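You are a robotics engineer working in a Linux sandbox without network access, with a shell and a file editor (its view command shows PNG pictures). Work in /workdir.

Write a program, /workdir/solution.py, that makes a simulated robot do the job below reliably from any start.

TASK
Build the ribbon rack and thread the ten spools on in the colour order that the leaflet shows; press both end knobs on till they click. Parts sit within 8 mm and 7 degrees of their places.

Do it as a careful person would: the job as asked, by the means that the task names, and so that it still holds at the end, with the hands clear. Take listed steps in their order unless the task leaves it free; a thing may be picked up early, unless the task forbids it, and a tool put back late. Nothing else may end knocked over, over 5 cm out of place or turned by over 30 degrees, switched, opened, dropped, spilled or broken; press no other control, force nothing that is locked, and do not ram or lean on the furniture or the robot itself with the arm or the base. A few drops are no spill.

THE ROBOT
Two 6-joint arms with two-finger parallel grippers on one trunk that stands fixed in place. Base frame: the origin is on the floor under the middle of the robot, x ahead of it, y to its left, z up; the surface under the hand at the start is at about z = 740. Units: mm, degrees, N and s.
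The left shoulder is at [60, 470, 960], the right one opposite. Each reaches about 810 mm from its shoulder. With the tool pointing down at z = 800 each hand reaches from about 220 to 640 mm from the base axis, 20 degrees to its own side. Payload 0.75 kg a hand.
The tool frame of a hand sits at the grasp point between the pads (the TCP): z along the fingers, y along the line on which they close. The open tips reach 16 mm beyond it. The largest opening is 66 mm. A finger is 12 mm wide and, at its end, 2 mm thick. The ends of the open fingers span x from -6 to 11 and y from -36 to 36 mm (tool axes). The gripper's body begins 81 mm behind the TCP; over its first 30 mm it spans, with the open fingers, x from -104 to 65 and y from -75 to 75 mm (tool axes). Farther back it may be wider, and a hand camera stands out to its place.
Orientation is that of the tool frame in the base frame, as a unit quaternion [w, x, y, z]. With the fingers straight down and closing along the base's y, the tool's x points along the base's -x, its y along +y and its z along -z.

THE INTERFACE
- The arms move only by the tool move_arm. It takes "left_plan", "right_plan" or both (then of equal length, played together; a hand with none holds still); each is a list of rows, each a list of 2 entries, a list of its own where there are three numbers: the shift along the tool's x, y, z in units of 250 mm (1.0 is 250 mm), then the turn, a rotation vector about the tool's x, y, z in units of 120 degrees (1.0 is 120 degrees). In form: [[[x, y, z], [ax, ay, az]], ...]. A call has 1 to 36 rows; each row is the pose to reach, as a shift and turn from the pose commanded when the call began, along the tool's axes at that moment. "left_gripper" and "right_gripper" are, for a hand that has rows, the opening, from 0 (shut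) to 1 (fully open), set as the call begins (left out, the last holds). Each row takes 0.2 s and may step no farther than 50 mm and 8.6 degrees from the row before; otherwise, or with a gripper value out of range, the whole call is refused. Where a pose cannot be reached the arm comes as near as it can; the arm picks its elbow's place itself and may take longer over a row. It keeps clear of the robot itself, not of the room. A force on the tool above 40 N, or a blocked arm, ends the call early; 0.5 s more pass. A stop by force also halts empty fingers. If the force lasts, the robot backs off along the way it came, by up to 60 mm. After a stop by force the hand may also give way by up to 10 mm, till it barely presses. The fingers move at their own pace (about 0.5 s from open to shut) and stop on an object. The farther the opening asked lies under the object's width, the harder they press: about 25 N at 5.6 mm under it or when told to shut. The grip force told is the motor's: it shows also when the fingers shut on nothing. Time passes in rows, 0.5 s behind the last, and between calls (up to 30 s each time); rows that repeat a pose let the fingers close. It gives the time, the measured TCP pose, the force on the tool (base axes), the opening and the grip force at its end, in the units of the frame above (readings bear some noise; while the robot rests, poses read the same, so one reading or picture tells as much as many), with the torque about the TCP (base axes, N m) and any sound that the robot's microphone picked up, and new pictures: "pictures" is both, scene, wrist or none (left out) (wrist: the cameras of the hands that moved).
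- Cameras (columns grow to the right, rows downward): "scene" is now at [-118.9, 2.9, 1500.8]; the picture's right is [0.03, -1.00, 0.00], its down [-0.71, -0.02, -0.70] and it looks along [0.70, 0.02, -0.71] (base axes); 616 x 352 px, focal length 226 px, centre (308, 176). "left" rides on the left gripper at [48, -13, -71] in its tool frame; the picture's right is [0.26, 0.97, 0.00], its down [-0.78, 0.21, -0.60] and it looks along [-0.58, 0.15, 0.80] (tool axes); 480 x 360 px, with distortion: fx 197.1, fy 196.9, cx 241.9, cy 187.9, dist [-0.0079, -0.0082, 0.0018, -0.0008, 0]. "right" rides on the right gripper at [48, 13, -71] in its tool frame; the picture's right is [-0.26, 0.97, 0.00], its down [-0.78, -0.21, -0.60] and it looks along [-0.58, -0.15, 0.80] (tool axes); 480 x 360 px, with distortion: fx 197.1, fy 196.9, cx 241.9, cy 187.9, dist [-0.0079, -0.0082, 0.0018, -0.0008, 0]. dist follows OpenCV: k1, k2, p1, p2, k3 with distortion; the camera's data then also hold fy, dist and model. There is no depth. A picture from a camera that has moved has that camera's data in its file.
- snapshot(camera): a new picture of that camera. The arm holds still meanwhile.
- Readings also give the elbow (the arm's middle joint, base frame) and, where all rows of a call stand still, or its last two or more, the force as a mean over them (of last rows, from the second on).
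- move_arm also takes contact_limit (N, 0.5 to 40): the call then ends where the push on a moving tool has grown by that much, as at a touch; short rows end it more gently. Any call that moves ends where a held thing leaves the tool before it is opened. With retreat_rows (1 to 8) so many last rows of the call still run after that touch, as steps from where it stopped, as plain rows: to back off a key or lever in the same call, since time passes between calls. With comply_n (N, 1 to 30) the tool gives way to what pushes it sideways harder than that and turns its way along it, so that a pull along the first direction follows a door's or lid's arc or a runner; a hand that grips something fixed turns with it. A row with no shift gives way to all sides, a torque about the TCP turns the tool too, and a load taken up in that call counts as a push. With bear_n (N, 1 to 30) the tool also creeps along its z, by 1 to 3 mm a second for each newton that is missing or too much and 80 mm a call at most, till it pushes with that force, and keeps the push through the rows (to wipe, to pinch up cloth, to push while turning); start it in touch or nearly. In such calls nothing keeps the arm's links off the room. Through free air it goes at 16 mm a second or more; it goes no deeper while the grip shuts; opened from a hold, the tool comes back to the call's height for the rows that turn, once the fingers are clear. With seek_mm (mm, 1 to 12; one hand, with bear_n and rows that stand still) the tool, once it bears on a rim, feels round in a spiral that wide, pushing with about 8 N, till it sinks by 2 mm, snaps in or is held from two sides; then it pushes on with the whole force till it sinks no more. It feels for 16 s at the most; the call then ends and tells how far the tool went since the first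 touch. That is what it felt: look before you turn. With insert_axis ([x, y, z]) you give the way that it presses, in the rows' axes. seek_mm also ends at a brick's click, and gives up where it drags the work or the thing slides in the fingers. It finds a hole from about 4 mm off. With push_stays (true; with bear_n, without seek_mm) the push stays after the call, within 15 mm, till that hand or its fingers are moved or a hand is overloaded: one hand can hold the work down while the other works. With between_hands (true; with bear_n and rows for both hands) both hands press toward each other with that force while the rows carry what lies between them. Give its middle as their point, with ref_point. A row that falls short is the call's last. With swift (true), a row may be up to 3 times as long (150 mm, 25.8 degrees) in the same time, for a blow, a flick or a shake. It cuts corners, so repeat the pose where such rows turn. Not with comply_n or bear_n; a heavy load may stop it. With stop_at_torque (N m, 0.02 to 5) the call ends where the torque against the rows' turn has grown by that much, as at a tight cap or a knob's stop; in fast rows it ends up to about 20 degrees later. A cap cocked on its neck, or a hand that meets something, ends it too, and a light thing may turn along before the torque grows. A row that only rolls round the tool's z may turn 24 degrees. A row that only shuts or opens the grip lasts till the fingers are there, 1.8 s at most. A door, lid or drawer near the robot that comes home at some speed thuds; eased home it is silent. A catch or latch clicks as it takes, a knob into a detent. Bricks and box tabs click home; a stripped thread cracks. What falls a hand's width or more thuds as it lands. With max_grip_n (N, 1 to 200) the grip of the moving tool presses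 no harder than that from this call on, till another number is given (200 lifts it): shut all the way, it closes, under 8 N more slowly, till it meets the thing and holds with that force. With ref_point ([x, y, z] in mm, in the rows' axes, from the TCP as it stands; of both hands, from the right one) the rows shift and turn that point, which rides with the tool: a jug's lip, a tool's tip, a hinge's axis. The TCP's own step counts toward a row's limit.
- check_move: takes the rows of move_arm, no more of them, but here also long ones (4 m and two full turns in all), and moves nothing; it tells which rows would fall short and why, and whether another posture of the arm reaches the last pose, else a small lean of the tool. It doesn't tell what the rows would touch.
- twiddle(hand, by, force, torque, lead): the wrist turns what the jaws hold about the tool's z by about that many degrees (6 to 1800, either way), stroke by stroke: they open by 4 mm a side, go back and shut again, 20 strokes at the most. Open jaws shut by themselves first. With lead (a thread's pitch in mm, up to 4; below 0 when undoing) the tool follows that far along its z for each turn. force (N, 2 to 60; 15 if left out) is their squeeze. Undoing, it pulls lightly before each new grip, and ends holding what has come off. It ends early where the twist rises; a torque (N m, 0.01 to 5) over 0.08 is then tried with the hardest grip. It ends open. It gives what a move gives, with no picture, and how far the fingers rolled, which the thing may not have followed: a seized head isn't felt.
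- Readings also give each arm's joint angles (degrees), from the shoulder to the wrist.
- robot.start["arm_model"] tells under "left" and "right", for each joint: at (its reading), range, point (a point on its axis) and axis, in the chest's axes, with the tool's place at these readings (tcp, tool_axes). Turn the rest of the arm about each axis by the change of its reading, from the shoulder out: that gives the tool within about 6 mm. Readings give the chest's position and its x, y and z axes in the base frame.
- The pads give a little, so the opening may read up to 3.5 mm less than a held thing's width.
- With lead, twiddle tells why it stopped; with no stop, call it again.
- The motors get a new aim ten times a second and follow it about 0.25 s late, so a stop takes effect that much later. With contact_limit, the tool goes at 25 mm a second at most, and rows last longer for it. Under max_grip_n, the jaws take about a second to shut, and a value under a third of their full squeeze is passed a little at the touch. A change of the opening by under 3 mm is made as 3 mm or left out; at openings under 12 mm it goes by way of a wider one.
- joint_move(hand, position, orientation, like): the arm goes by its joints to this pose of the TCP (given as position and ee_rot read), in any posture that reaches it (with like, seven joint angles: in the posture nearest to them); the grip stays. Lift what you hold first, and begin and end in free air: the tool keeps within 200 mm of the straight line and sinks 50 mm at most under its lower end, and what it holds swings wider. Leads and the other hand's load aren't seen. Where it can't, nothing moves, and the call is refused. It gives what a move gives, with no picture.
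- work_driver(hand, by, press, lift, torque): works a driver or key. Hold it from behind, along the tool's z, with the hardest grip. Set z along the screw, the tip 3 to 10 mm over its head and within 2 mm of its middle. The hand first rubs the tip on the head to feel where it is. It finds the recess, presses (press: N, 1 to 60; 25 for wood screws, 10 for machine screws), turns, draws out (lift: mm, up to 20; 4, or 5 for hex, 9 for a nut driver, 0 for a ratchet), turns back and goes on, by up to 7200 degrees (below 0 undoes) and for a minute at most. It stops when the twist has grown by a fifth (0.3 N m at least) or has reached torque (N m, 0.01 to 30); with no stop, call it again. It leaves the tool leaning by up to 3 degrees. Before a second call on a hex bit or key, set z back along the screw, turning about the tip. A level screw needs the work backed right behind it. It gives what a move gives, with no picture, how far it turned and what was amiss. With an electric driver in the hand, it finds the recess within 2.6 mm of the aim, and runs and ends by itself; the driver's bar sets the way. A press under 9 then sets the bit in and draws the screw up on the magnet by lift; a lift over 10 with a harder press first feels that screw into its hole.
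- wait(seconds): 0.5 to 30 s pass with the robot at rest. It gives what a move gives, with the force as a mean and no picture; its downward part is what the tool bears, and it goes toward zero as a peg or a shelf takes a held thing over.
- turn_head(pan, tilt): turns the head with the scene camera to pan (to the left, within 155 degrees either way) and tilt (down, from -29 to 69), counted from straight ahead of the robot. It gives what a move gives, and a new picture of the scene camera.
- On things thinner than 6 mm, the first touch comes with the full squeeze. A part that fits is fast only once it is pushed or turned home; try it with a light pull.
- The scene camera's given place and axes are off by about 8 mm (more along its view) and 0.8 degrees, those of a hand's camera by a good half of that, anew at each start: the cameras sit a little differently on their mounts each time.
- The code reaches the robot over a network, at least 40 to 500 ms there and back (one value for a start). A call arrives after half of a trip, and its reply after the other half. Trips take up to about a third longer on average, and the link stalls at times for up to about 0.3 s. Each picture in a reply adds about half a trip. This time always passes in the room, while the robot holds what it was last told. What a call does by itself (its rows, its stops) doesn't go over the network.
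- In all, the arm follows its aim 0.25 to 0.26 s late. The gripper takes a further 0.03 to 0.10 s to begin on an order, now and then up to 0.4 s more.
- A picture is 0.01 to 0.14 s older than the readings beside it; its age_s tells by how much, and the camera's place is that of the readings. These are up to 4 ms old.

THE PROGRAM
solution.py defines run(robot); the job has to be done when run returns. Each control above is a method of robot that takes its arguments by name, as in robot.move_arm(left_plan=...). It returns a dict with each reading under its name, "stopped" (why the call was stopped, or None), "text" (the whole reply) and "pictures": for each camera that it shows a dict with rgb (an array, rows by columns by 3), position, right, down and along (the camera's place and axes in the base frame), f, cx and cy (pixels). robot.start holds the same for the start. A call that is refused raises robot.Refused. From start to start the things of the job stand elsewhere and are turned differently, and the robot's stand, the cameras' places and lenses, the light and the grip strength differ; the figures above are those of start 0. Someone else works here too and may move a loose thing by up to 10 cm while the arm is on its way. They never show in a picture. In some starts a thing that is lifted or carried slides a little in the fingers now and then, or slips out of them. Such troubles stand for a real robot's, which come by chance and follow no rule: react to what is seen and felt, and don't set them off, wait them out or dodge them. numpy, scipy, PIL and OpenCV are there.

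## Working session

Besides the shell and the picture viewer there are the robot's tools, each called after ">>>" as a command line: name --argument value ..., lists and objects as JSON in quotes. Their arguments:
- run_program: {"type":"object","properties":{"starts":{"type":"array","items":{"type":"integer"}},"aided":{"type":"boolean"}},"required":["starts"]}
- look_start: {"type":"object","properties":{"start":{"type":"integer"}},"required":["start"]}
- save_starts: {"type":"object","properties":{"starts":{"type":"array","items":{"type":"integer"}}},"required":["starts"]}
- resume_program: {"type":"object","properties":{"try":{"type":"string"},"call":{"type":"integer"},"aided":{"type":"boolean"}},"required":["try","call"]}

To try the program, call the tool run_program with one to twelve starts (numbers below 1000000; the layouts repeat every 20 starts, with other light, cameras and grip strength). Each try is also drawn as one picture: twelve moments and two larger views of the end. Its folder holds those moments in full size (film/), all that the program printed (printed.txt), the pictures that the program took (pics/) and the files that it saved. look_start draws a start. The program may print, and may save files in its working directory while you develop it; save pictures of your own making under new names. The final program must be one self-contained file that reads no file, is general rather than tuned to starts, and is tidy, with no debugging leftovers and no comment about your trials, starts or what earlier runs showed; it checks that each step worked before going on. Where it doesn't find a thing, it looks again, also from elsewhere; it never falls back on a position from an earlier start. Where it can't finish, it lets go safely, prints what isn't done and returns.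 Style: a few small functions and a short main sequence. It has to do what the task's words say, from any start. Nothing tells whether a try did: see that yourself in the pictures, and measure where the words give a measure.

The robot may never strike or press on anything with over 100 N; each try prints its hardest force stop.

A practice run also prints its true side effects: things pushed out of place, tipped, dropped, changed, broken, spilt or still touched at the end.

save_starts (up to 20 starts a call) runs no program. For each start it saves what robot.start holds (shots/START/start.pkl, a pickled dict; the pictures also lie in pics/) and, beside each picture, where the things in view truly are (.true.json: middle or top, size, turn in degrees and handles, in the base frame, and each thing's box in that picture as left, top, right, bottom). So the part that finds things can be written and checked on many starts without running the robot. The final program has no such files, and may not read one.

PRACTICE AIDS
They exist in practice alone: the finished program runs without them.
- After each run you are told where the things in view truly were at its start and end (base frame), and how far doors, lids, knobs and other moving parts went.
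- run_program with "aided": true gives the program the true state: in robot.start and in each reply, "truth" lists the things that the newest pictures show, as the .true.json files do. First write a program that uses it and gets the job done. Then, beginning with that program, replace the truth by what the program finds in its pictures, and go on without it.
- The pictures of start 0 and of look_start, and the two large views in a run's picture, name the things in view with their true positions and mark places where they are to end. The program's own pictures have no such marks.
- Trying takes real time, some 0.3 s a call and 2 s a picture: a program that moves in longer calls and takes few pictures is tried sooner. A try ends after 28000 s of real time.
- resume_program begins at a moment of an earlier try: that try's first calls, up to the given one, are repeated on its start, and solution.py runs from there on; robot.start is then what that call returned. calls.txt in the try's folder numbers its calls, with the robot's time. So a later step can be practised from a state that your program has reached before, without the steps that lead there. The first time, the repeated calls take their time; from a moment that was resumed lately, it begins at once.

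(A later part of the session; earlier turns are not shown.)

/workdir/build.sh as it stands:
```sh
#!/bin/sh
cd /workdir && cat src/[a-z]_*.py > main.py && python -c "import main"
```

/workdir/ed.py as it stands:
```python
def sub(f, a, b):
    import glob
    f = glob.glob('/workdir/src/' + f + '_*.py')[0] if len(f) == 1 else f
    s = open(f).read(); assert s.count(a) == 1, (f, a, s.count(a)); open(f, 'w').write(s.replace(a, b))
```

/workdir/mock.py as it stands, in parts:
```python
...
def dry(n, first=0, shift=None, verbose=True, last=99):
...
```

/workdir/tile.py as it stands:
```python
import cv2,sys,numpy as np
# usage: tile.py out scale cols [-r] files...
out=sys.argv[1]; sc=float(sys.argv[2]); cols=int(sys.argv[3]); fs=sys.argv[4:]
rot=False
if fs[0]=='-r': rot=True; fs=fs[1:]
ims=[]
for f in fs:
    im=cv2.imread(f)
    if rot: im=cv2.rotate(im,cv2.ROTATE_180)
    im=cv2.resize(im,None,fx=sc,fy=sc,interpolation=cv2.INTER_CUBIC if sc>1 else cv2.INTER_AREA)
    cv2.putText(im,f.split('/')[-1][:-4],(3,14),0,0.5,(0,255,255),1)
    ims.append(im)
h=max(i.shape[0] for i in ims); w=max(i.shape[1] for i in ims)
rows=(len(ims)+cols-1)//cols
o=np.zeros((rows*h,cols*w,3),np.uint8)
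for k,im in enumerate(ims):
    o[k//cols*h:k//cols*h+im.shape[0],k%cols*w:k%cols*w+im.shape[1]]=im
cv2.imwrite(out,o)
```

```bash
cd /workdir; cut -c1-210 runs/049_start3006/log.txt | grep -v '^   \[.* miss' | head -150
```

```text
## checkpoint step452 call 452
##### fit_knob far rod time 931.3
== push home far rod
[454] left camera 0.4s kit:600/0.84/0.78 far:43/0.58/0.55
  [454-454] confirm ('far rod', True, array([-0.  , 22.76,  0.  ,  0.  , -0.  , -0.  ]))
  [458-462] feed 6: left 3.4
[467] left camera 0.6s kit:578/0.84/0.78 far:43/0.79/0.56
  [452-467] push_home 0.5
== pick far knob
  choose 11.8s left tool z [-0.31 -0.01 -0.95] x [-0.95  0.    0.31] at [ 4.02  0.   12.36]
[468] left camera 0.3s kit:508/0.84/0.78 far:39/0.77/0.81
  [468-468] confirm ('far knob', True, array([-150.37,  109.47,   11.86,   -0.96,    0.  ,    0.27]))
[469] left camera 0.2s kit:357/0.82/0.79 far:38/0.66/0.78
  [468-474] shut_on ('left', 'far knob', 20.2, array([-0.31, -0.01, -0.95]))
[475] left camera 0.3s kit:311/0.78/0.76 far:21/0.90/0.60
    held [-1.1  0.1 12. ] [-0.06 57.3   0.17] base [-0.6 -3.2  1. ] upr [-0.   1.2]
== hand over far knob
[476] left camera 0.2s kit:374/0.84/0.52 far:21/0.90/0.23!
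    held [-1.  -0.  11.9] [-0.17 57.3   0.17] base [-0.6 -3.1  1. ] upr [-0.   1.2]
[477] right camera 0.6s kit:469/0.76/0.59 far:12/1.00/-1.00?
    held [-1.   0.  11.9] [-0.29 57.3   0.11] base [-0.8 -3.1  0.9] upr [-0.   1.3]
[478] right camera 0.5s kit:477/0.82/0.58 far:3/0.33/-1.00?
    held [-1.   0.  11.9] [-0.29 57.3   0.11] base [-0.9 -3.1  0.9] upr [-0.   1.3]
  [477-481] shut_on ('right', 'far knob', 23.0, array([ 0.7 ,  0.67, -0.25]))
[485] right camera 0.8s kit:442/0.81/0.58 far:29/0.90/0.60
    held [ 4.3 -0.2 14.5] [49.45  0.23 28.99] base [-1.  -3.2  0.9] upr [-0.   1.3]
  [475-485] hand_over right
[487] right camera 0.2s kit:181/0.94/0.68 far:29/0.86/0.51
    held [ 4.5  0.  14.3] [49.39  0.11 29.05] base [-1.  -3.2  0.9] upr [-0.   1.4]
[488] left camera 0.5s kit:274/0.79/0.76 far:35/0.71/0.63 far:0/0.00/-1.00?
    held [ 4.5  0.  14.3] [49.39  0.11 29.05] base [-1.  -3.1  0.9] upr [-0.   1.4]
  [488-488] confirm ('far rod', True, array([-0.  , 21.58, -0.  ,  0.  ,  0.  , -0.  ]))
[489] left camera 0.8s kit:182/0.82/0.76 far:35/0.60/0.64 far:0/0.00/-1.00?
    held [ 4.5 -0.  14.3] [49.39  0.11 29.05] base [-1.  -3.1  0.9] upr [-0.   1.4]
  [488-495] shut_on ('left', 'far rod', 22.4, array([-0.14, -0.54, -0.83]))
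  advance to 13: at 14.5 [ 0.4 -0.5] tilt [ 0.1  0.  -0.2] F [-8.8 -8.4  6. ] 
[497] right camera 0.8s kit:188/0.93/0.66 far:13/0.46/-1.00? far:29/0.90/0.49
    held [ 4.5  0.  14. ] [49.28  0.17 29.28] base [-1.2 -2.7  1. ] upr [-0.   1.4]
  advance to 8: at 9.2 [ 1.9 -0.4] tilt [-0.2 -0.1 -0.3] F [-7.4 -9.1  5.5] 
[498] right camera 0.3s kit:184/0.94/0.64 far:13/0.38/-1.00? far:28/0.96/0.48
    held [ 4.5  0.  13.7] [49.05  0.29 29.57] base [-1.2 -2.8  0.9] upr [-0.   1.4]
  advance to 5: at 5.6 [1.3 0.3] tilt [ 0.2 -0.2 -0. ] F [-8.  -9.   5.6] 
  advance to 2: at 1.2 [1.1 1.1] tilt [ 0.2  0.  -0.1] F [-7.5 -9.   5.9] 
  advance to -2: at -1.2 [0.6 0.8] tilt [ 0.2  0.  -0.1] F [-6.8 -9.4  5.8] 
  advance to -6: at -2.7 [ 2.9 -0.8] tilt [-0.1 -0.1 -0.4] F [-6.  -8.2  5.1] 
  advance to -9: at -3.3 [ 3.9 -1.4] tilt [-0.4  0.1 -0.4] F [-10.6 -12.3   8.1] BLOCKED
== feel
  advance to -9: at -8.2 [ 1.6 -0.4] tilt [-0.1 -0.  -0.1] F [-6.1 -9.2  5.4] 
  [503-504] feel [ 0.   -0.05  1.22]
[505] right camera 0.7s kit:170/1.00/0.60 far:0/0.00/-1.00? far:25/0.80/0.37
    held [ 4.3  0.  12.7] [49.79  0.23 28.36] base [-1.9 -2.6  1. ] upr [-0.   1.4]
  [496-505] lead_in ('right', np.True_, array([7.2, 2.3, 1.3]))
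  [505-507] borne True
  [507-507] feed 2: left 2.5
  [508] together F [ 5.4 -0.6 -0.3] at [ 0.1 -0.  -0.2] F [2.9 4.7 0.3] at [-2.1  3.2  1.3]
!! [508] FAILURE in squeeze: the robot refused a move: row 2 steps farther than a row can; nothing moved @ ['squeeze', 'tog', 'together', 'call']
[511] left camera 3.1s kit:238/0.74/0.75 far:35/0.63/0.64 far:0/0.00/-1.00?
    held [ 4.3 -0.  12.7] [49.79  0.23 28.42] base [-1.1 -3.3  0.9] upr [-0.   1.4]
== recover False
== look over
[518] left camera 0.4s kit:978/0.83/0.73 far:40/0.82/0.56 far:0/0.00/-1.00?
    held [ 4.3 -0.  12.7] [49.79  0.23 28.42] base [-1.3 -2.8  1.1] upr [-0.   1.4]
[519] left camera 0.4s kit:873/0.86/0.68 far:15/0.80/0.68 far:0/0.00/-1.00?
    held [ 4.3 -0.  12.7] [49.79  0.23 28.42] base [-1.3 -2.8  1.1] upr [-0.   1.3]
## checkpoint step519 call 519
##### fit_knob far rod time 1102.0
== push home far rod
[521] left camera 0.4s kit:609/0.85/0.79 far:43/0.77/0.54 far:0/0.00/-1.00?
    held [ 4.3 -0.  12.7] [49.79  0.23 28.36] base [-1.  -3.1  1. ] upr [-0.   1.3]
  [521-521] confirm ('far rod', True, array([-0.  , 21.57,  0.  , -0.  ,  0.  ,  0.  ]))
  [519-521] push_home 0.6
[524] right camera 0.9s kit:198/0.95/0.69 far:13/0.54/-1.00? far:27/0.89/0.51
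    held [ 2.4  0.2 14.9] [48.59  0.23 30.31] base [-1.  -3.1  1. ] upr [-0.   1.4]
[525] left camera 0.8s kit:299/0.81/0.75 far:35/0.66/0.64 far:0/0.00/-1.00?
    held [ 2.4  0.2 14.9] [48.59  0.23 30.31] base [-1.  -3.1  1. ] upr [-0.   1.4]
  [525-525] confirm ('far rod', True, array([-0.  , 21.68, -0.  ,  0.  ,  0.  , -0.  ]))
[526] left camera 0.6s kit:185/0.79/0.75 far:35/0.57/0.62 far:0/0.00/-1.00?
    held [ 2.4  0.2 14.9] [48.59  0.23 30.31] base [-1.  -3.1  1. ] upr [-0.   1.4]
  [525-529] shut_on ('left', 'far rod', 22.4, array([-0.15, -0.54, -0.83]))
  advance to 13: at 10.8 [-3.  -0.5] tilt [0.  0.  0.4] F [-7.7 -8.   6. ] 
[531] right camera 1.3s kit:193/0.95/0.66 far:10/0.50/-1.00? far:27/0.70/0.45
    held [ 2.4  0.2 14.4] [48.13  0.17 31.06] base [-0.9 -3.9  1. ] upr [-0.   1.2]
  advance to 8: at 6.9 [-0.8  0.3] tilt [-0.4  0.1  0.1] F [-7.8 -8.4  6.3] 
[532] right camera 0.9s kit:175/0.93/0.66 far:13/0.62/-1.00? far:27/0.67/0.47
    held [ 2.6  0.2 14.1] [48.02  0.17 31.23] base [-0.9 -3.9  0.9] upr [0.  1.2]
  advance to 5: at 4.4 [-0.8  1. ] tilt [-0.2 -0.2  0.4] F [-6.8 -5.8  6.3] 
  advance to 2: at 3.3 [ 2.6 -0.3] tilt [-0.1 -0.2 -0.2] F [-8.4 -7.6  6.3] 
  advance to -2: at 2.3 [ 4.4 -1.8] tilt [-0.2  0.  -0.5] F [-7.4 -9.9  6. ] BLOCKED
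== feel
  advance to -4: at 2.3 [ 5.  -2.8] tilt [-0.2  0.1 -0.6] F [-10.3 -12.    6.8] BLOCKED
  advance to -4: at 2.3 [ 5.9 -2.5] tilt [-0.3  0.2 -0.6] F [ -9.  -12.6   8.2] BLOCKED
  advance to -4: at 2.3 [ 6.2 -3.7] tilt [-0.2  0.3 -0.7] F [ -9.4 -12.5   7.6] BLOCKED
  advance to -4: at 2.4 [ 2.5 -8.7] tilt [-0.6  0.3 -0.4] F [-7.3 -9.7  5.8] BLOCKED
  advance to -4: at 2.5 [ 0.5 -9.6] tilt [-0.7  0.2 -0.3] F [-2.  -3.2  2.2] BLOCKED
  advance to -4: at 2.5 [ 2.4 -7.4] tilt [-0.8  0.5 -0.5] F [-8.2 -9.8  3.8] BLOCKED
  advance to -4: at 1.8 [ 8.4 -3. ] tilt [-0.4  0.  -0.4] F [ -9.5 -12.1   7.4] BLOCKED
  [535-542] feel None
  [530-542] lead_in ('right', False, array([16.8,  8.9,  0.6]))
  advance to 25: at 25.8 [ 0.1 -5.9] tilt [-0.1  0.4 -0.1] F [ 9.2 10.4 -8.3] 
[543] right camera 0.8s kit:204/0.96/0.73 far:10/0.40/-1.00? far:28/0.82/0.47
    held [ 2.3  0.2 14. ] [47.79  0.11 31.57] base [ 0.2 -3.8  0.9] upr [-0.   1.1]
[546] left camera 0.7s kit:271/0.71/0.75 far:35/0.57/0.63 far:0/0.00/-1.00?
    held [ 2.4  0.2 13.9] [47.79  0.11 31.57] base [-0.9 -3.5  1. ] upr [-0.   1.3]
== witness
[547] left camera 0.8s kit:514/0.82/0.59 far:14/0.86/-1.00? far:26/0.85/0.58
    held [ 1.6  0.2 16.8] [48.07  0.06 31.17] base [-0.9 -3.3  1. ] upr [0.  1.4]
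[550] right camera 0.4s kit:216/0.93/0.69 far:12/0.67/-1.00? far:24/0.79/0.54
    held [ 1.   0.2 16.1] [48.7  0.  30.2] base [-0.9 -3.3  1. ] upr [0.  1.4]
[551] left camera 0.7s kit:267/0.78/0.76 far:35/0.51/0.65 far:0/0.00/-1.00?
    held [ 1.   0.2 16.1] [48.7  0.  30.2] base [-0.9 -3.3  0.9] upr [-0.   1.4]
  [551-551] confirm ('far rod', True, array([-0.  , 21.62, -0.  , -0.  ,  0.  ,  0.  ]))
[552] left camera 0.7s kit:182/0.75/0.75 far:35/0.69/0.64 far:0/0.00/-1.00?
    held [ 1.   0.2 16.1] [48.7  0.  30.2] base [-0.9 -3.3  0.9] upr [-0.   1.4]
  [551-555] shut_on ('left', 'far rod', 22.4, array([-0.15, -0.54, -0.83]))
  advance to 13: at 14.6 [-0.9 -2.5] tilt [-0.4  0.2 -0.3] F [-10.4 -14.    3.1] 
[557] right camera 0.8s kit:211/0.91/0.70 far:11/0.64/-1.00? far:26/0.73/0.51
    held [ 2.9  0.  13.1] [48.13 -0.11 31.11] base [-1.2 -3.5  1. ] upr [-0.   1.7]
  advance to 8: at 7.4 [-2.8 -1.7] tilt [-0.2  0.1  0. ] F [-12.1 -14.    2.3] 
[558] right camera 0.3s kit:182/0.91/0.70 far:12/0.50/-1.00? far:28/0.79/0.50
    held [ 2.6  0.  13.2] [47.5  -0.23 32.03] base [-1.1 -3.4  0.9] upr [-0.   1.7]
  advance to 5: at 5.1 [0.2 0.9] tilt [-0.2  0.  -0.1] F [-12.7 -11.6   3.4] 
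  advance to 2: at 4.3 [ 0.9 -0.5] tilt [ 0.2  0.5 -0.2] F [-12.9 -13.1   3.5] 
  advance to -2: at -1.3 [0.1 0.1] tilt [-0.2  0.2  0.1] F [-12.3 -14.5   3. ] 
  advance to -6: at -1.8 [ 3.  -0.9] tilt [-0.3  0.1 -0.3] F [-17.6 -20.2   5.5] 
  advance to -9: at -3.1 [ 4.6 -2.2] tilt [-0.6  0.1 -0.1] F [-18.6 -22.5   4.6] BLOCKED
== feel
  advance to -9: at -3.0 [ 4.5 -2.7] tilt [-0.6  0.4 -0.5] F [-18.5 -21.7   4.4] BLOCKED
  advance to -9: at -3.4 [ 5.1 -2.9] tilt [-0.8  0.3 -0.5] F [-17.8 -20.8   5.2] BLOCKED
  advance to -9: at -3.4 [ 5.2 -3.4] tilt [-0.3  0.2 -0.4] F [-11.8 -16.    5.4] BLOCKED
  advance to -9: at -4.2 [ 3.2 -2.2] tilt [-0.1  0.1 -0.3] F [-11.8 -15.3   3. ] BLOCKED
  advance to -9: at -4.6 [ 1.2 -1.5] tilt [-0.2 -0.1 -0.4] F [ -9.1 -12.9   2.4] BLOCKED
  advance to -9: at -6.5 [0.8 0.8] tilt [-0.4  0.2  0.2] F [-14.3 -15.1   2.6] 
  [563-569] feel [-0.1  -0.11  2.97]
[570] right camera 1.0s kit:137/0.97/0.68 far:2/0.50/-1.00? far:26/0.54/0.48
    held [ 1.9  0.  12.2] [48.3  -0.23 30.77] base [-1.1 -3.1  1.4] upr [-0.   1.5]
  [556-570] lead_in ('right', np.True_, array([10.3,  0.1,  1.4]))
  [570-572] borne True
  [572-578] feed 6: left 3.4
  [579] move_arm {} stopped in row 4 (right hand): the force on the tool passed its limit at 40 N (the readings are from after the stop); the commanded pose is now the measured one :: stopped in row 4 (right ha
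  [579] together F [-3.9  0.4 -1.5] at [ 0.3  0.7 -0.6] F [ 3.3  3.7 -0.2] at [0.2 1.4 1.3]
  [580] move_arm {} stopped in row 8 (right hand): the force on the tool passed its limit at 40 N (the readings are from after the stop); the commanded pose is now the measured one :: heard: snap | stopped in r
  [580] together F [-4.  -0.1 -0.4] at [ 0.2 -0.5 -1. ] F [ 0.  -1.6 -1.6] at [-2.4  6.1  3.3]
  [578-580] squeeze True
[586] left camera 2.7s kit:241/0.77/0.76 far:35/0.66/0.65
[587] left camera 0.7s kit:242/0.67/0.75 far:0/0.00/-1.00?
[588] left camera 0.9s kit:244/0.67/0.75 far:0/0.00/-1.00?
[589] left camera 0.8s kit:434/0.87/0.69 far:30/0.80/0.66
  [586-589] confirm ('far knob', False, array([   0.18, -164.98,    0.45,    0.21,   -0.  ,   -0.02]))
## checkpoint step593 call 593
##### fit_knob near rod time 1287.8
```

```bash
cd /workdir; ls -l --time-style=full-iso runs/049_start3006/ | head -20; ls -l --time-style=full-iso runs/049_start3006/ov | sed -n '2p;$p'; cut -c1-210 runs/049_start3006/log.txt | grep -v '^   \[.* miss' | tail -n +151 | grep -v '^    held'
```

```text
total 23444
-rw-r--r-- 1 agent agent    13906 1970-01-01 00:00:00.000000000 +0000 calls.txt
drwxr-xr-x 2 agent agent     4096 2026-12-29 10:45:15.219089597 +0000 ck
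-rw-r--r-- 1 agent agent  1409396 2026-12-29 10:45:15.223089596 +0000 ck_step452.pkl
-rw-r--r-- 1 agent agent  1410324 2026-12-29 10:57:58.059055338 +0000 ck_step519.pkl
-rw-r--r-- 1 agent agent  1411351 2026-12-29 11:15:45.843007385 +0000 ck_step593.pkl
-rw-r--r-- 1 agent agent  1412382 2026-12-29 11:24:33.834983674 +0000 ck_step650.pkl
drwxr-xr-x 2 agent agent     4096 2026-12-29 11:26:33.934978280 +0000 film
-rw-r--r-- 1 agent agent  1428711 1970-01-01 00:00:00.000000000 +0000 film.png
-rw-r--r-- 1 agent agent    30194 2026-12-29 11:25:40.177758898 +0000 log.txt
drwxr-xr-x 2 agent agent     4096 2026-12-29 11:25:24.154981414 +0000 ov
drwxr-xr-x 2 agent agent     4096 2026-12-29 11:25:23.274169657 +0000 pics
-rw-r--r-- 1 agent agent      172 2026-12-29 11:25:40.174980694 +0000 printed.txt
-rw-r--r-- 1 agent agent 16847451 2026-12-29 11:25:40.166980695 +0000 replies.pkl
-rw-r--r-- 1 agent agent      235 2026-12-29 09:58:28.365922590 +0000 solution.py
-rw-r--r-- 1 agent agent  86885 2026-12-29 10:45:40.536403782 +0000 454.jpg
-rw-r--r-- 1 agent agent  99642 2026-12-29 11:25:24.155908323 +0000 655.jpg
== push home near rod
[594] left camera 0.6s kit:585/0.72/0.79 near:35/0.80/0.70
  [594-594] confirm ('near rod', True, array([ 0.  , 22.89, -0.  , -0.  ,  0.  , -0.  ]))
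  [597-598] feed 6: left 2.0
[603] left camera 0.7s kit:583/0.73/0.79 near:35/0.89/0.70
  [593-603] push_home 0.7
== pick near knob
  choose 15.9s left tool z [-0.31 -0.01 -0.95] x [-0.95 -0.    0.31] at [ 4.02  0.   12.36]
[604] left camera 0.2s kit:448/0.92/0.83 near:41/0.71/0.76
  [604-604] confirm ('near knob', True, array([-150.26,  172.7 ,   11.81,   -0.82,   -0.  ,    0.37]))
[605] left camera 0.2s kit:313/0.94/0.84 near:38/0.63/0.75
  [604-608] shut_on ('left', 'near knob', 20.2, array([-0.31, -0.02, -0.95]))
[609] left camera 0.2s kit:291/0.92/0.82 near:21/0.81/0.61
== hand over near knob
[610] left camera 0.2s kit:69/0.99/0.44 near:21/0.81/0.19!
[611] right camera 0.8s kit:1259/0.87/0.63 near:6/1.00/-1.00?
[612] right camera 0.8s kit:1174/0.86/0.65 near:9/1.00/-1.00?
  [611-617] shut_on ('right', 'near knob', 22.6, array([ 0.33,  0.92, -0.19]))
[621] right camera 1.0s kit:997/0.88/0.61 near:17/0.94/0.46
  [609-621] hand_over right
[623] right camera 1.4s kit:102/0.86/0.56 near:19/0.95/0.52
[624] left camera 0.8s kit:363/0.76/0.77 near:35/0.71/0.71 near:0/0.00/-1.00?
  [624-624] confirm ('near rod', True, array([-0.  , 22.13, -0.  , -0.  , -0.  , -0.  ]))
[625] left camera 0.9s kit:404/0.74/0.75 near:35/0.77/0.69 near:0/0.00/-1.00?
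  [624-628] shut_on ('left', 'near rod', 22.4, array([-0.14, -0.54, -0.83]))
  advance to 13: at 13.9 [-0.9 -0.8] tilt [-0.2  0.2 -0.1] F [ -8.3 -13.8   2.8] 
[630] right camera 0.7s kit:92/0.88/0.66 near:3/1.00/-1.00? near:19/0.84/0.50
  advance to 8: at 8.4 [ 0.6 -0.2] tilt [-0.   0.3 -0.2] F [ -7.1 -12.7   3.2] 
[631] right camera 1.3s kit:85/0.78/0.64 near:3/1.00/-1.00? near:19/0.84/0.44
  advance to 5: at 5.8 [ 1.3 -0.4] tilt [-0.   0.3 -0.2] F [ -7.7 -14.7   3. ] 
  advance to 2: at 1.7 [-1.9 -1.5] tilt [ 0.4  0.2 -0.5] F [ -6.2 -13.6   3.6] 
  advance to -2: at -1.9 [ 0.  -0.3] tilt [ 0.   0.2 -0.2] F [ -8.7 -15.1   3. ] 
  advance to -6: at -4.7 [ 0.4 -0.4] tilt [-0.   0.2 -0.1] F [ -8.1 -15.9   1.5] 
  advance to -9: at -8.1 [ 0.6 -0.4] tilt [-0.   0.2 -0.1] F [ -7.9 -16.8   3. ] 
[637] right camera 1.7s kit:83/0.66/0.63 near:0/0.00/-1.00? near:19/0.53/0.41
  [629-637] lead_in ('right', np.True_, array([6.4, 0.8, 0.4]))
  [637-639] borne True
  [639-640] feed 4: left 0.6
  [641] move_arm {} None :: heard: snap
  [641] together F [ 8.6 -0.9  0.3] at [ 0.3  0.  -0.2] F [10.2 18.5 -2.9] at [-0.8  3.7 -0. ]
  [640-641] squeeze True
[647] left camera 3.9s kit:435/0.75/0.76 near:35/0.77/0.74
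[648] left camera 0.7s kit:439/0.76/0.76 near:0/0.00/-1.00?
[649] left camera 1.0s kit:441/0.76/0.76 near:0/0.00/-1.00?
[650] left camera 1.0s kit:435/0.80/0.58 near:28/0.89/0.67
  [647-650] confirm ('near knob', False, array([   0.09, -165.74,   -0.15,    0.67,    0.  ,    0.07]))
## checkpoint step650 call 650
##### finish time 1440.6
== push home far rod
[652] left camera 0.6s kit:588/0.83/0.79 far:42/0.76/0.56
  [652-652] confirm ('far rod', True, array([ 0.  , 21.55,  0.  ,  0.  ,  0.  ,  0.  ]))
  [650-652] push_home 0.6
== push home near rod
[653] left camera 0.4s kit:697/0.84/0.76 near:43/0.98/0.66
  [653-653] confirm ('near rod', True, array([-0.  , 21.46, -0.  ,  0.  , -0.  , -0.  ]))
  [652-653] push_home 0.5
== look over
[654] left camera 0.7s kit:1040/0.85/0.68 near:23/0.91/0.66
[655] left camera 0.7s kit:671/0.89/0.75 near:1/1.00/-1.00?
== recover True
END 659 1481.2
```

```bash
cd /workdir; for r in runs/04[78]_* runs/037_* runs/035_*; do echo -n "$r: "; ls -l --time-style=+%H:%M $r/ck_step*.pkl 2>/dev/null | awk '{print $6 "/" substr($7, length($7)-6, 3)}' | sed -n '1p;8p;16p;$p' | tr '\n' ' '; tail -1 $r/log.txt; done; nproc; uptime; python -c "
import time,numpy as np
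t=time.time(); s=0
for i in range(5000000): s+=i
print(time.time()-t)"
```

```text
runs/047_start2005: 04:54/000 05:32/313 06:02/528 06:39/708 END 724 1562.7
runs/047_start2006: 04:54/000 05:19/255 05:47/470 06:57/886 END 950 2119.6
runs/047_start2009: 04:54/000 05:30/297 06:05/525 06:37/711 END 729 1655.0
runs/047_start2014: 04:54/000 05:20/253 05:55/505 06:29/694 END 701 1422.5
runs/048_start3001: 07:43/000 08:05/225 08:31/474 09:07/760 END 788 1919.4
runs/048_start3005: 07:43/000 08:06/271 08:28/479 08:49/612 END 621 1292.3
runs/048_start3006: 07:43/000 08:04/228 08:28/452 09:03/687 END 705 1559.3
runs/048_start3018: 07:43/000 08:03/230 08:25/447 09:14/846 END 893 1843.8
runs/037_start1005: 23:23/018 23:48/364 23:54/417 END 639 1372.9
runs/037_start1009: 23:23/018 23:30/143 END 618 1201.6
runs/037_start1015: 23:23/018 23:46/263 23:59/386 END 585 1180.6
runs/037_start1017: 23:22/018 23:31/144 END 792 1568.0
runs/035_start0: END 557 1265.5
runs/035_start15: END 491 1010.0
runs/035_start17: END 687 1464.8
runs/035_start19: END 567 1133.6
runs/035_start5: END 624 1194.5
runs/035_start9: END 766 1816.7
2
 11:27:36 up  9:02,  0 users,  load average: 0.03, 0.07, 0.04
0.719266414642334
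```

```bash
cd /workdir; free -m; df -h . | tail -1; du -sh runs/048_start3005/* | sort -h | tail -5; du -sh runs/* | sort -h | tail -14; cat /sys/fs/cgroup/memory.max 2>/dev/null; OMP_NUM_THREADS=1 /usr/bin/time -v python mock.py 6 14 14 2>&1 | grep -i 'maximum res\|elapsed'
```

```text
               total        used        free      shared  buff/cache   available
Mem:            3984         340        3666          13         203        3644
Swap:              0           0           0
/dev/vda        252G  3.3G   78G   5% /
2.4M	runs/048_start3005/ck_step000.pkl
2.5M	runs/048_start3005/film
15M	runs/048_start3005/ov
39M	runs/048_start3005/pics
41M	runs/048_start3005/replies.pkl
18M	runs/006_start0
47M	runs/049_start3006
80M	runs/037_start1009
82M	runs/037_start1017
85M	runs/037_start1005
94M	runs/037_start1015
125M	runs/048_start3005
141M	runs/047_start2005
146M	runs/047_start2009
151M	runs/048_start3006
153M	runs/047_start2014
165M	runs/048_start3018
171M	runs/048_start3001
197M	runs/047_start2006
```

```bash
cd /workdir; python tile.py view/a.png 0.55 3 runs/049_start3006/ov/{498,505,532,558,631,637}.jpg; head -c 600 src/a_shapes.py
```

```text
"""Builds the ribbon rack of the leaflet with two arms.

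The kit, its parts and both arms form one tree of frames. A Kalman filter fits the edges of their
models to the hand cameras' pictures, which also calibrates the arms. A planner picks hand and grasp
for each part, and each step is checked in new pictures. Units are mm, degrees and N.
"""
import contextlib
import functools
import itertools

import cv2
import numpy as np
from numpy.linalg import inv, norm, solve
from scipy.linalg import block_diag
from scipy.spatial import ConvexHull
from scipy.spatial.transform import Rotation

# --------
```

View /workdir/view/a.png

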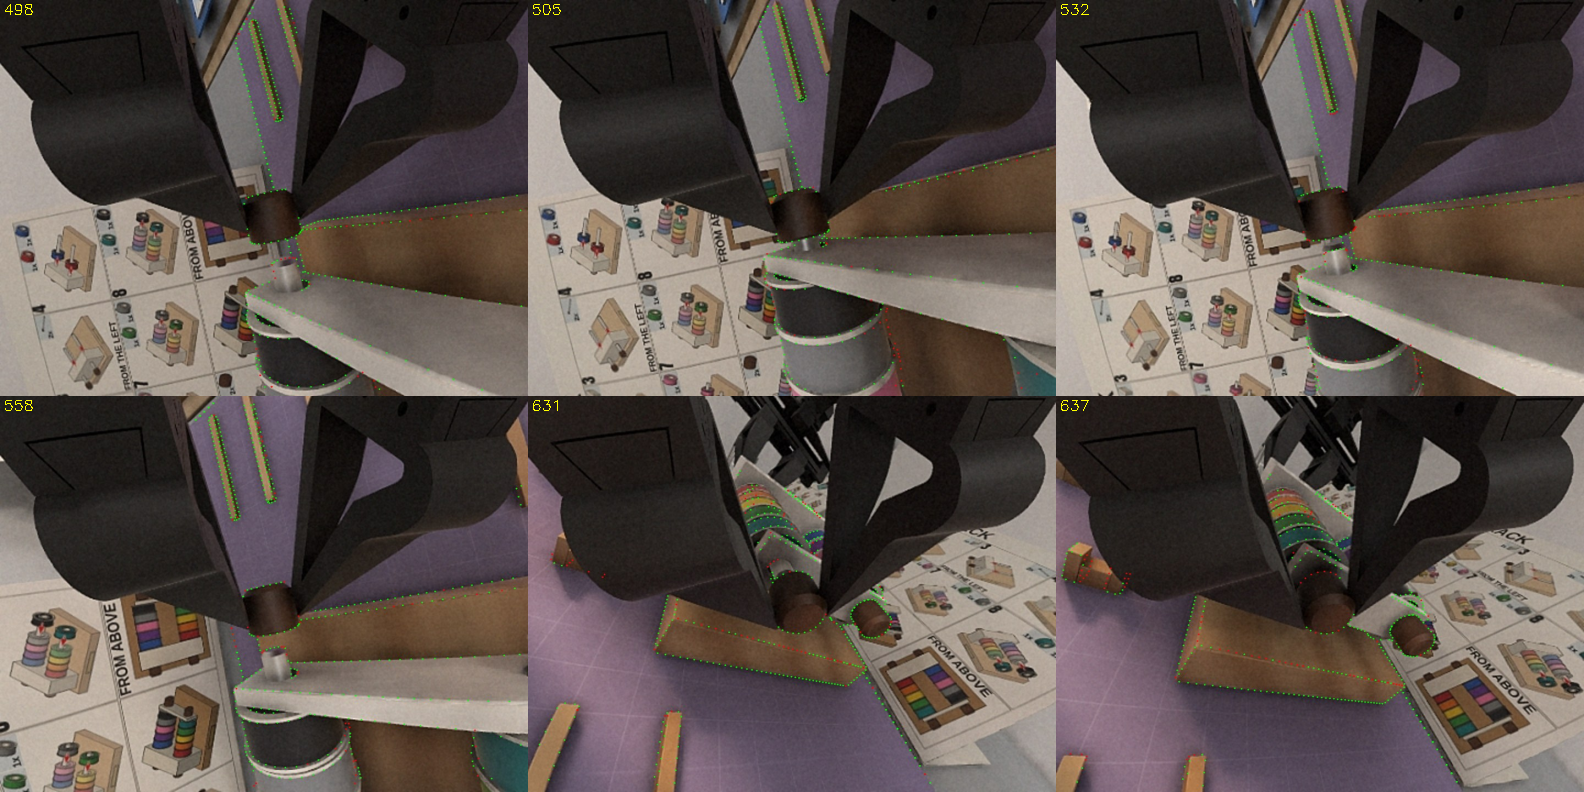

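```bash
cd /workdir; python - <<'EOF'
from ed import sub
sub('h', "forces = np.minimum.outer((11, 16, 21, 26, 32, 32), (5, 14, 23, 32, 32, 23, 14, 5, 0))", "forces = np.minimum.outer((12, 17, 22, 27, 31, 31), 6.2 * np.array([1, 2, 3, 4, 5, 5, 4, 3, 2, 1, 0]))")
EOF
./build.sh; cat > t78.py <<'EOF'
import resource, sys, tracemalloc
import mock, main as m
def rss(): return resource.getrusage(resource.RUSAGE_SELF).ru_maxrss // 1024
def wrap(owner, name):
    f = getattr(owner, name)
    def g(*a, **k):
        b = rss(); r = f(*a, **k)
        if rss() > b + 20: print('   peak', name, b, '->', rss())
        return r
    setattr(owner, name, g)
for n in ('clearance', 'meeting', 'second_grips', 'grip_costs', 'put_down'): wrap(m, n)
print(rss()); mock.dry(6, int(sys.argv[1]), verbose=False, last=int(sys.argv[2])); print(rss())
EOF
OMP_NUM_THREADS=1 python t78.py 13 17 & OMP_NUM_THREADS=1 python t78.py 0 6 > m2.txt; wait; cat m2.txt; cat src/c_vision.py
```

```text
79
   peak clearance 87 -> 151
   peak clearance 165 -> 230
   peak grip_costs 165 -> 230
6 calls 116
236
79
   peak clearance 106 -> 150
6 calls 158
164


# ---------------------------------------------------------------- pictures

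def tint(rgb):
    """Colours as log(red / green), log(blue / green) and log brightness."""
    level = np.log(rgb + 6)
    return np.stack([level[..., 0] - level[..., 1], level[..., 2] - level[..., 1], level.mean(-1)], -1)


def likeness(tints, paint):
    """How well tints suit a paint, from 0 to 1. Darkness counts less, since it may be shade."""
    off = (tints - PAINT_MEAN[paint]) / PAINT_SPREAD[paint]
    off[..., 2] *= np.where(off[..., 2] < 0, .6, 1)
    return np.exp(-(off ** 2).sum(-1) / 3)


def camera_pose(shot):
    T = np.eye(4)
    T[:3, :3] = Rotation.from_matrix(np.transpose([shot["right"], shot["down"], shot["along"]])).as_matrix()
    T[:3, 3] = shot["position"]
    return T


class Picture:
    """One picture with its lens and its colour cast."""
    STEP = 3

    def __init__(self, shot, camera):
        self.camera, self.rgb = camera, shot["rgb"].astype(np.float32)
        self.size = np.array(self.rgb.shape[1::-1])
        self.focal = np.array([shot["f"], shot.get("fy", shot["f"])])
        self.centre = np.array([shot["cx"], shot["cy"]]) - .5
        self.dist = np.array(shot.get("dist", np.zeros(5)), float)
        self.pose, self.casts = camera.pose, camera.casts
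        tints = self.coarse()[1].reshape(-1, 3)
        bright = tints[tints[:, 2] > np.median(tints[:, 2]) - .3]
        self.cast = np.median(self.casts, axis=0) if self.casts else np.median(bright, axis=0) - (.02, -.02, .25)

    def project(self, points):
        """The pixels of world points; those behind the camera fall outside the picture."""
        seen = (points - self.pose[:3, 3]) @ self.pose[:3, :3]
        x, y = np.moveaxis(np.clip(seen[..., :2] / np.maximum(seen[..., 2:], 1e-6), -2, 2), -1, 0)
        k1, k2, p1, p2, k3 = self.dist
        r = np.minimum(x * x + y * y, 3)
        radial = 1 + r * (k1 + r * (k2 + r * k3))
        return self.centre + self.focal * np.stack([x * radial + 2 * p1 * x * y + p2 * (r + 2 * x * x),
                                                    y * radial + 2 * p2 * x * y + p1 * (r + 2 * y * y)], -1)

    def inside(self, pixels, border=3):
        return ((pixels > border) & (pixels < self.size - 1 - border)).all(-1)

    def colours(self, pixels):
        if not pixels.size:
            return np.zeros(pixels.shape[:2] + (3,))
        return cv2.remap(self.rgb, pixels.astype(np.float32), None, cv2.INTER_LINEAR,
                         borderMode=cv2.BORDER_REPLICATE)

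    def coarse(self):
        """A thinned grid of pixels: their rays in the world and their tints."""
        pixels = np.stack(np.meshgrid(*[np.arange(1., n, self.STEP) for n in self.size]), -1)
        flat = cv2.undistortPoints(((pixels - self.centre) / self.focal).reshape(-1, 1, 2), np.eye(3), self.dist)
        rays = unit(np.c_[flat[:, 0], np.ones(len(flat))]) @ self.pose[:3, :3].T
        return rays, tint(cv2.blur(self.rgb, (self.STEP, self.STEP))[1::self.STEP, 1::self.STEP])

    def balance(self, bodies):
        """Takes the cast from the mat, where enough of it shows. Its hue is the same in all of a camera's pictures."""
        rays, tints = self.coarse()
        paint = render(bodies, self.pose[:3, 3], rays[::7])[1]
        mat = tints.reshape(-1, 3)[::7][paint == PAINT["mat"]]
        if len(mat) > 30:
            self.casts = self.camera.casts + [np.median(mat, axis=0) - PAINT_MEAN[PAINT["mat"]]]
            self.cast = np.r_[np.median(self.casts, axis=0)[:2], self.casts[-1][2]]


class Evidence:
    """What a picture says for poses of one body: colours that nothing else explains, and outlines."""

    def __init__(self, picture, body, others):
        self.picture, self.body, self.others, picture.pose = picture, body, others, picture.camera.pose
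        rays, tints = picture.coarse()
        tints = tints - picture.cast
        depth, paint, _ = (a.reshape(tints.shape[:2]) for a in render(others, picture.pose[:3, 3], rays))
        explained = np.where(paint == PAINT["any"], .3, likeness(tints, paint))
        self.depth, self.gain = depth, np.zeros((len(PAINTS),) + depth.shape)
        for own in np.unique(body.skin[2]):
            self.gain[own] = cv2.GaussianBlur(likeness(tints, own) - explained, (0, 0), .6)
        smooth = cv2.GaussianBlur(np.log(picture.rgb + 20), (0, 0), .8)
        slope = cv2.Sobel(smooth, -1, 1, 0) + 1j * cv2.Sobel(smooth, -1, 0, 1)
        grain = (slope ** 2).sum(-1) / ((abs(slope) ** 2).sum(-1) + .05)
        self.grain = cv2.GaussianBlur(grain.real, (0, 0), 1) + 1j * cv2.GaussianBlur(grain.imag, (0, 0), 1)

    def sample(self, points):
        """Pixels of points, their cells in the thinned grid, and whether they are in sight."""
        exact = self.picture.project(points)
        pixels = np.clip(exact, 0, self.picture.size - 2)
        cells = tuple(np.moveaxis((pixels[..., ::-1] + .5) // Picture.STEP, -1, 0).astype(int))
        near = norm(points - self.picture.pose[:3, 3], axis=-1) < self.depth[cells] + 10
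        return pixels, cells, near & self.picture.inside(exact)

    def colour(self, poses, every=1):
        """The gain in colour and the area in sight, both as shares of the area that faces the camera."""
        points, normals, paints = (column[::every] for column in self.body.skin)
        points = placed(poses, points)
        area = np.maximum(np.sum((self.picture.pose[:3, 3] - points) @ poses[:, :3, :3] * normals, -1), 0)
        area /= area.sum(-1, keepdims=True) + 1e-9
        _, cells, seen = self.sample(points)
        return (area * seen * self.gain[(paints,) + cells]).sum(-1), (area * seen).sum(-1)

    def relief(self, poses):
        """How well the darker paints on each face of the body, such as a bore, lie on darker pixels."""
        points, normals, paints = self.body.skin
        due, alike = PAINT_MEAN[paints, 2], normals @ normals.T > 0
        due = due - alike @ due / alike.sum(1)
        points = placed(poses, points)
        area = np.maximum(np.sum(unit(self.picture.pose[:3, 3] - points) @ poses[:, :3, :3] * normals, -1), 0)
        pixels, _, seen = self.sample(points)
        weights = area * due * (seen | (area * due == 0)).all(-1, keepdims=True) / area.sum(-1, keepdims=True)
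        return (weights * (tint(self.picture.colours(pixels))[..., 2] - .2 * due)).sum(-1)

    def outline(self, poses, every=1):
        """How well the picture's edges run along those of the body, from -1 to 1."""
        eye = placed(inv(poses[0]), self.picture.pose[None, :3, 3])[0]
        points, tangents = (np.vstack(a) for a in zip(*[shape.edges(eye) for shape in self.body.model]))
        some = np.linspace(0, len(points) - 1, 140 // every).astype(int)
        pixels, _, seen = self.sample(placed(poses, points[some]))
        run = unit(self.picture.project(placed(poses, points[some] + tangents[some] / 10)) - pixels) @ (1, 1j)
        grain = self.grain[tuple(np.moveaxis(pixels[..., ::-1] + .5, -1, 0).astype(int))]
        return (-(grain * run.conj() ** 2).real * seen).mean(-1)


def merit(evidences, poses, every=1):
    """What several pictures say for each pose, by the part of the body that they show."""
    total, sight = 0, .7
    for evidence in evidences:
        gain, seen = evidence.colour(poses, every)
        total, sight = total + gain + evidence.outline(poses, every), sight + seen
    return total / sight


def sift(evidences, poses):
    """The best pose near some poses, by keeping ever fewer of them and shaking those."""
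    for count, every, jitter in ((3000, 23, 4), (500, 7, 2.5), (120, 3, 1.5), (80, 1, 1), (60, 1, .5)):
        poses = poses[np.argsort(-merit(evidences, poses, every))[:count]]
        steps = RANDOM.normal(size=(3, count, 6)) * spread(jitter, (jitter / 5, jitter / 5, jitter))
        shaken = pose(poses[:, :3, 3] + steps[..., :3], steps[..., 3:]) @ pose(-poses[:, :3, 3]) @ poses
        poses = np.concatenate([poses, *shaken])
    return poses[merit(evidences, poses).argmax()]


def climb(score, cov, count=200, rounds=9):
    """The step that scores best within a Gaussian doubt, by the cross-entropy method."""
    values, vectors = np.linalg.eigh(cov)
    scale = vectors * np.sqrt(np.maximum(values, 0))
    mean, shape = np.zeros(len(cov)), 1.5 * np.eye(len(cov))
    for _ in range(rounds):
        draws = RANDOM.multivariate_normal(mean, shape, count)
        best = draws[np.argsort(.002 * (draws ** 2).sum(1) - score(draws @ scale.T))[:count // 8]]
        mean, shape = best.mean(0), .8 * np.cov(best.T) + .2 * shape
    return scale @ mean


# ---------------------------------------------------------------- fitting edges

class Edges:
    """The samples of model edges that a picture should show, and the picture's edge beside each."""
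    CREASED, WEIGHTS = [PAINT["white"], PAINT["wood"]], (2, 2, .35)

    def __init__(self, picture, bodies, wanted):
        self.picture, self.wanted, eye = picture, wanted, picture.pose[:3, 3]
        found = []
        for k, body in enumerate(wanted):
            T = body.pose
            points, tangents = (np.vstack(a) for a in zip(*[s.edges((eye - T[:3, 3]) @ T[:3, :3]) for s in body.shapes]))
            found.append((np.full(len(points), k), points, placed(T, points), tangents @ T[:3, :3].T))
        owner, local, points, tangents = (np.concatenate(column) for column in zip(*found))
        rays = unit(points - eye)
        across = np.cross(rays, tangents)
        keep = picture.inside(picture.project(points), 5) & (norm(across, axis=1) > .12)
        owner, local, points, rays, across = owner[keep], local[keep], points[keep], rays[keep], unit(across[keep])
        beside = unit(rays + np.array([-1.4, -.15, .15, 1.4])[:, None, None] * across / picture.focal[0])
        reach, paint, face = (a.reshape(4, -1) for a in render(bodies, eye, beside.reshape(-1, 3)))
        keep = (reach[1:3].max(0) > norm(points - eye, axis=1) - .6) & (paint != PAINT["hand"]).all(0)
        hands = [body for body in bodies if body.shapes[0].paint == PAINT["hand"]]
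        for side in (-6, 6):
            keep &= np.isinf(render(hands, eye, unit(rays + side * across / picture.focal[0]))[0])
        keep &= (paint[0] == paint[1]) & (paint[2] == paint[3])
        contrast = norm((PAINT_MEAN[paint[0]] - PAINT_MEAN[paint[3]]) * self.WEIGHTS, axis=1) > .15
        keep &= np.where(paint[0] == paint[3], (face[0] != face[3]) & np.isin(paint[0], self.CREASED),
                         contrast | (paint[0] * paint[3] == PAINT["any"]))
        self.outward = np.sign(np.minimum(reach[3, keep], 1e4) - np.minimum(reach[0, keep], 1e4)) * (paint[0] != paint[3])[keep]
        self.owner, self.local, self.paints = owner[keep], local[keep], paint[::3, keep, None]
        self.pixels = picture.project(points[keep])
        self.tolerance = np.maximum(.5 * picture.focal[0] / norm(points[keep] - eye, axis=1), 1)
        run = unit(picture.project(points[keep] + np.cross(across[keep], rays[keep]) / 10) - self.pixels)
        self.normals = run[:, ::-1] * (-1, 1)

    def match(self, reach):
        """Looks up to `reach` pixels to each side of each sample for an edge between the right colours."""
        offsets = np.arange(-21, 22) / 2
        line = self.pixels[:, None] + offsets[:, None] * self.normals[:, None]
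        run = self.normals[:, None, ::-1] * (1, -1)
        rgb = np.mean([self.picture.colours(line + k * run) for k in (-.8, 0, .8)], axis=0)
        tints, offsets = tint(rgb) - self.picture.cast, offsets[4:-4]
        steep = norm(rgb[:, 6:-2] - rgb[:, 2:-6], axis=2)
        before, after = self.paints
        change = tints[:, 8:] - tints[:, :-8]
        due = unit((PAINT_MEAN[after] - PAINT_MEAN[before]) * self.WEIGHTS)
        known = (before != after) & (before * after != 0)
        fit = np.where(known, np.maximum((unit(change * self.WEIGHTS) * due).sum(2), 0), 1)
        fit *= np.tanh(norm(change * (2, 2, 1), axis=2) / .4) * np.exp(-.5 * (offsets / reach[:, None]) ** 2)
        fit *= (.25 + likeness(tints[:, :-8], before)) * (.25 + likeness(tints[:, 8:], after))
        peaks = (steep[:, 1:-1] >= steep[:, :-2]) & (steep[:, 1:-1] > np.maximum(steep[:, 2:], 6))
        fit = fit[:, 1:-1] * peaks * (abs(offsets[1:-1]) <= reach[:, None])
        rows, best = np.arange(len(fit)), fit.argmax(1)
        left, top, right = (steep[rows, best + k] for k in range(3))
        shift = offsets[best + 1] + np.clip(.25 * (left - right) / np.minimum(left - 2 * top + right, -1e-6), -1, 1)
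        self.found = self.pixels + shift[:, None] * self.normals
        self.weights = np.where(fit[rows, best] > .08, np.minimum(fit[rows, best], 1), 0)

    def linear(self, k, body):
        """For one body's samples: which they are, their pixels per world twist, and how far off each lies."""
        own = np.flatnonzero(self.owner == k)
        points = placed(body.pose, self.local[own])
        pixels = self.picture.project(points + np.vstack([np.zeros(3), .01 * np.eye(3)])[:, None])
        slope = 100 * ((pixels[1:] - pixels[0]) * self.normals[own]).sum(-1).T
        return own, np.c_[slope, np.cross(points, slope)], ((self.found[own] - pixels[0]) * self.normals[own]).sum(1)


def polish(evidences, T):
    """Fits a lying body's pose to its edges in several pictures. Returns that pose and a score for it."""
    for reach in (3., 2., 1.5):
        body = Frame("candidate", None, T, evidences[0].body.model)
        information, pull, found = np.diag((.05, .05, 2, 2, 2, .02)), np.zeros(6), [False]
        for evidence in evidences:
            edges = Edges(evidence.picture, evidence.others + [body], [body])
            edges.match(np.full(len(edges.owner), reach))
            _, rows, miss = edges.linear(0, body)
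            rows = rows @ twists(pose(T[:3, 3]))
            weighted = rows.T * edges.weights / (1 + miss ** 2)
            information, pull = information + weighted @ rows, pull + weighted @ miss
            found += list((edges.weights > 0) & (abs(miss) < edges.tolerance))
        step = solve(information, pull)
        T = pose(T[:3, 3] + step[:3], step[3:]) @ pose(-T[:3, 3]) @ T
    return T, np.mean(found) + (merit(evidences, T[None]) + sum(e.relief(T[None]) for e in evidences))[0]


class Fit:
    """One update of the filter by one picture. `agreement` tells for each body how many of its edge
    samples were due in the picture and which share of them was found."""

    def __init__(self, belief, picture):
        self.belief, self.picture, self.before = belief, picture, belief.save()
        self.state = self.result = np.zeros(len(belief.cov))
        self.cov, self.searched = belief.cov.copy(), False
        self.agreement, self.colour, self.present, self.absent = {}, {}, set(), set()

    def move(self, state):
        self.belief.restore(self.before)
        self.belief.correct(state)
        self.state, self.picture.pose = state, self.picture.camera.pose

    def doubt(self, body):
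        """How many pixels the body may lie from where it is drawn."""
        points = placed(body.pose, body.skin[0][::5])
        points = points[self.picture.inside(self.picture.project(points), -20)]
        J = self.belief.jacobian(body) - self.belief.jacobian(self.picture.camera)
        moves = np.dstack([np.zeros((len(points), 1, 1)) + np.eye(3), np.cross(points[:, None], np.eye(3))])
        mm = np.sqrt(np.einsum("nij,jk,nik->n", moves, J @ self.cov @ J.T, moves))
        pixels = mm / norm(points - self.picture.pose[:3, 3], axis=1) * self.picture.focal[0]
        return np.median(pixels) if len(points) else 0

    def search(self, body):
        """Brings a body near its place in the picture, from wherever the doubt allows."""
        others = [other for other in self.belief.bodies() if not other.rides_on(body)]
        evidence = Evidence(self.picture, body, others)
        J = self.belief.relative(body, self.picture.camera)
        cov = J @ self.cov @ J.T
        step = climb(lambda steps: merit([evidence], body.pose @ stepped(steps)), cov)
        self.move(self.state + self.cov @ J.T @ solve(cov + 1e-6 * np.eye(6), step))

    def solve(self, edges, scale, ignored=()):
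        """One Gauss-Newton step toward the matched edges."""
        prior = self.belief.cov
        information, pull = np.zeros_like(prior), np.zeros(len(prior))
        camera = self.belief.jacobian(self.picture.camera)
        for k, body in enumerate(edges.wanted):
            own, rows, miss = edges.linear(k, body)
            weights = edges.weights[own] / (1 + (miss / scale[own]) ** 2) ** 1.5
            if body not in ignored:
                found = (weights > 0) & (abs(miss) < edges.tolerance[own])
                self.agreement[body] = len(own), found.sum() / max(len(own), 1)
            if len(own) > 5 and body not in ignored:
                weights *= 4 / (1 + weights.sum() / 50)
                J = self.belief.jacobian(body) - camera
                swell = weights * edges.outward[own]  # blur may widen or narrow the whole outline
                weighted = rows.T * weights - np.outer(rows.T @ swell, swell) / (swell @ edges.outward[own] + 10)
                information += J.T @ weighted @ rows @ J
                pull += J.T @ weighted @ miss
        cov = solve(np.eye(len(prior)) + prior @ information, prior)
        self.cov = (cov + cov.T) / 2
        self.move(self.cov @ (pull + information @ self.state))

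    def refine(self, wanted):
        """Fits some bodies by their edges. Those that the picture doesn't bear out are left as they were."""
        doubts = np.clip([2.5 * self.doubt(body) for body in wanted], 3, 8)
        for share in (1, .6, .3):
            edges = Edges(self.picture, self.belief.bodies(), wanted)
            reach = np.maximum(share * doubts, 2)[edges.owner]
            edges.match(reach)
            for sharpness in (2, 3, 4):
                self.solve(edges, reach / sharpness)
        self.solve(edges, reach / 3, [body for body in wanted if self.agreement[body][1] < .4])

    def run(self, kit, parts):
        """Works out the update and leaves the belief as it was."""
        self.searched = self.doubt(kit) > 4
        if self.searched:
            self.search(kit)
            self.picture.balance(self.belief.bodies())
            self.refine([kit, parts[0]])
        self.picture.balance(self.belief.bodies())
        for part in parts:
            if self.doubt(part) > 5:
                self.search(part)
        self.refine([kit] + parts)
        self.judge()
        self.result = self.state
        self.move(0 * self.state)
        return self

    def apply(self):
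        self.move(self.result)
        self.belief.cov = self.cov
        return self

    def tally(self, part):
        """How many samples were due, and how many were found, on a part and on all that rides on it."""
        return sum(np.array([count, count * share]) for body, (count, share) in self.agreement.items() if body.rides_on(part))

    def judge(self):
        """Sorts the bodies that should show clearly into those that are there and those that are not."""
        bodies = self.belief.bodies()
        rays, tints = self.picture.coarse()
        _, paint, face = render(bodies, self.picture.pose[:3, 3], rays)
        alike = likeness(tints.reshape(-1, 3) - self.picture.cast, paint)
        for body, (count, share) in self.agreement.items():
            cells = (face // 100 == bodies.index(body)) & (paint != PAINT["any"])
            if count >= 15 and cells.sum() >= 10:
                self.colour[body] = colour = alike[cells].mean()
                if share >= .4 and colour > .35:
                    self.present.add(body)
                elif share < .3 or colour < .25:
                    self.absent.add(body)
```

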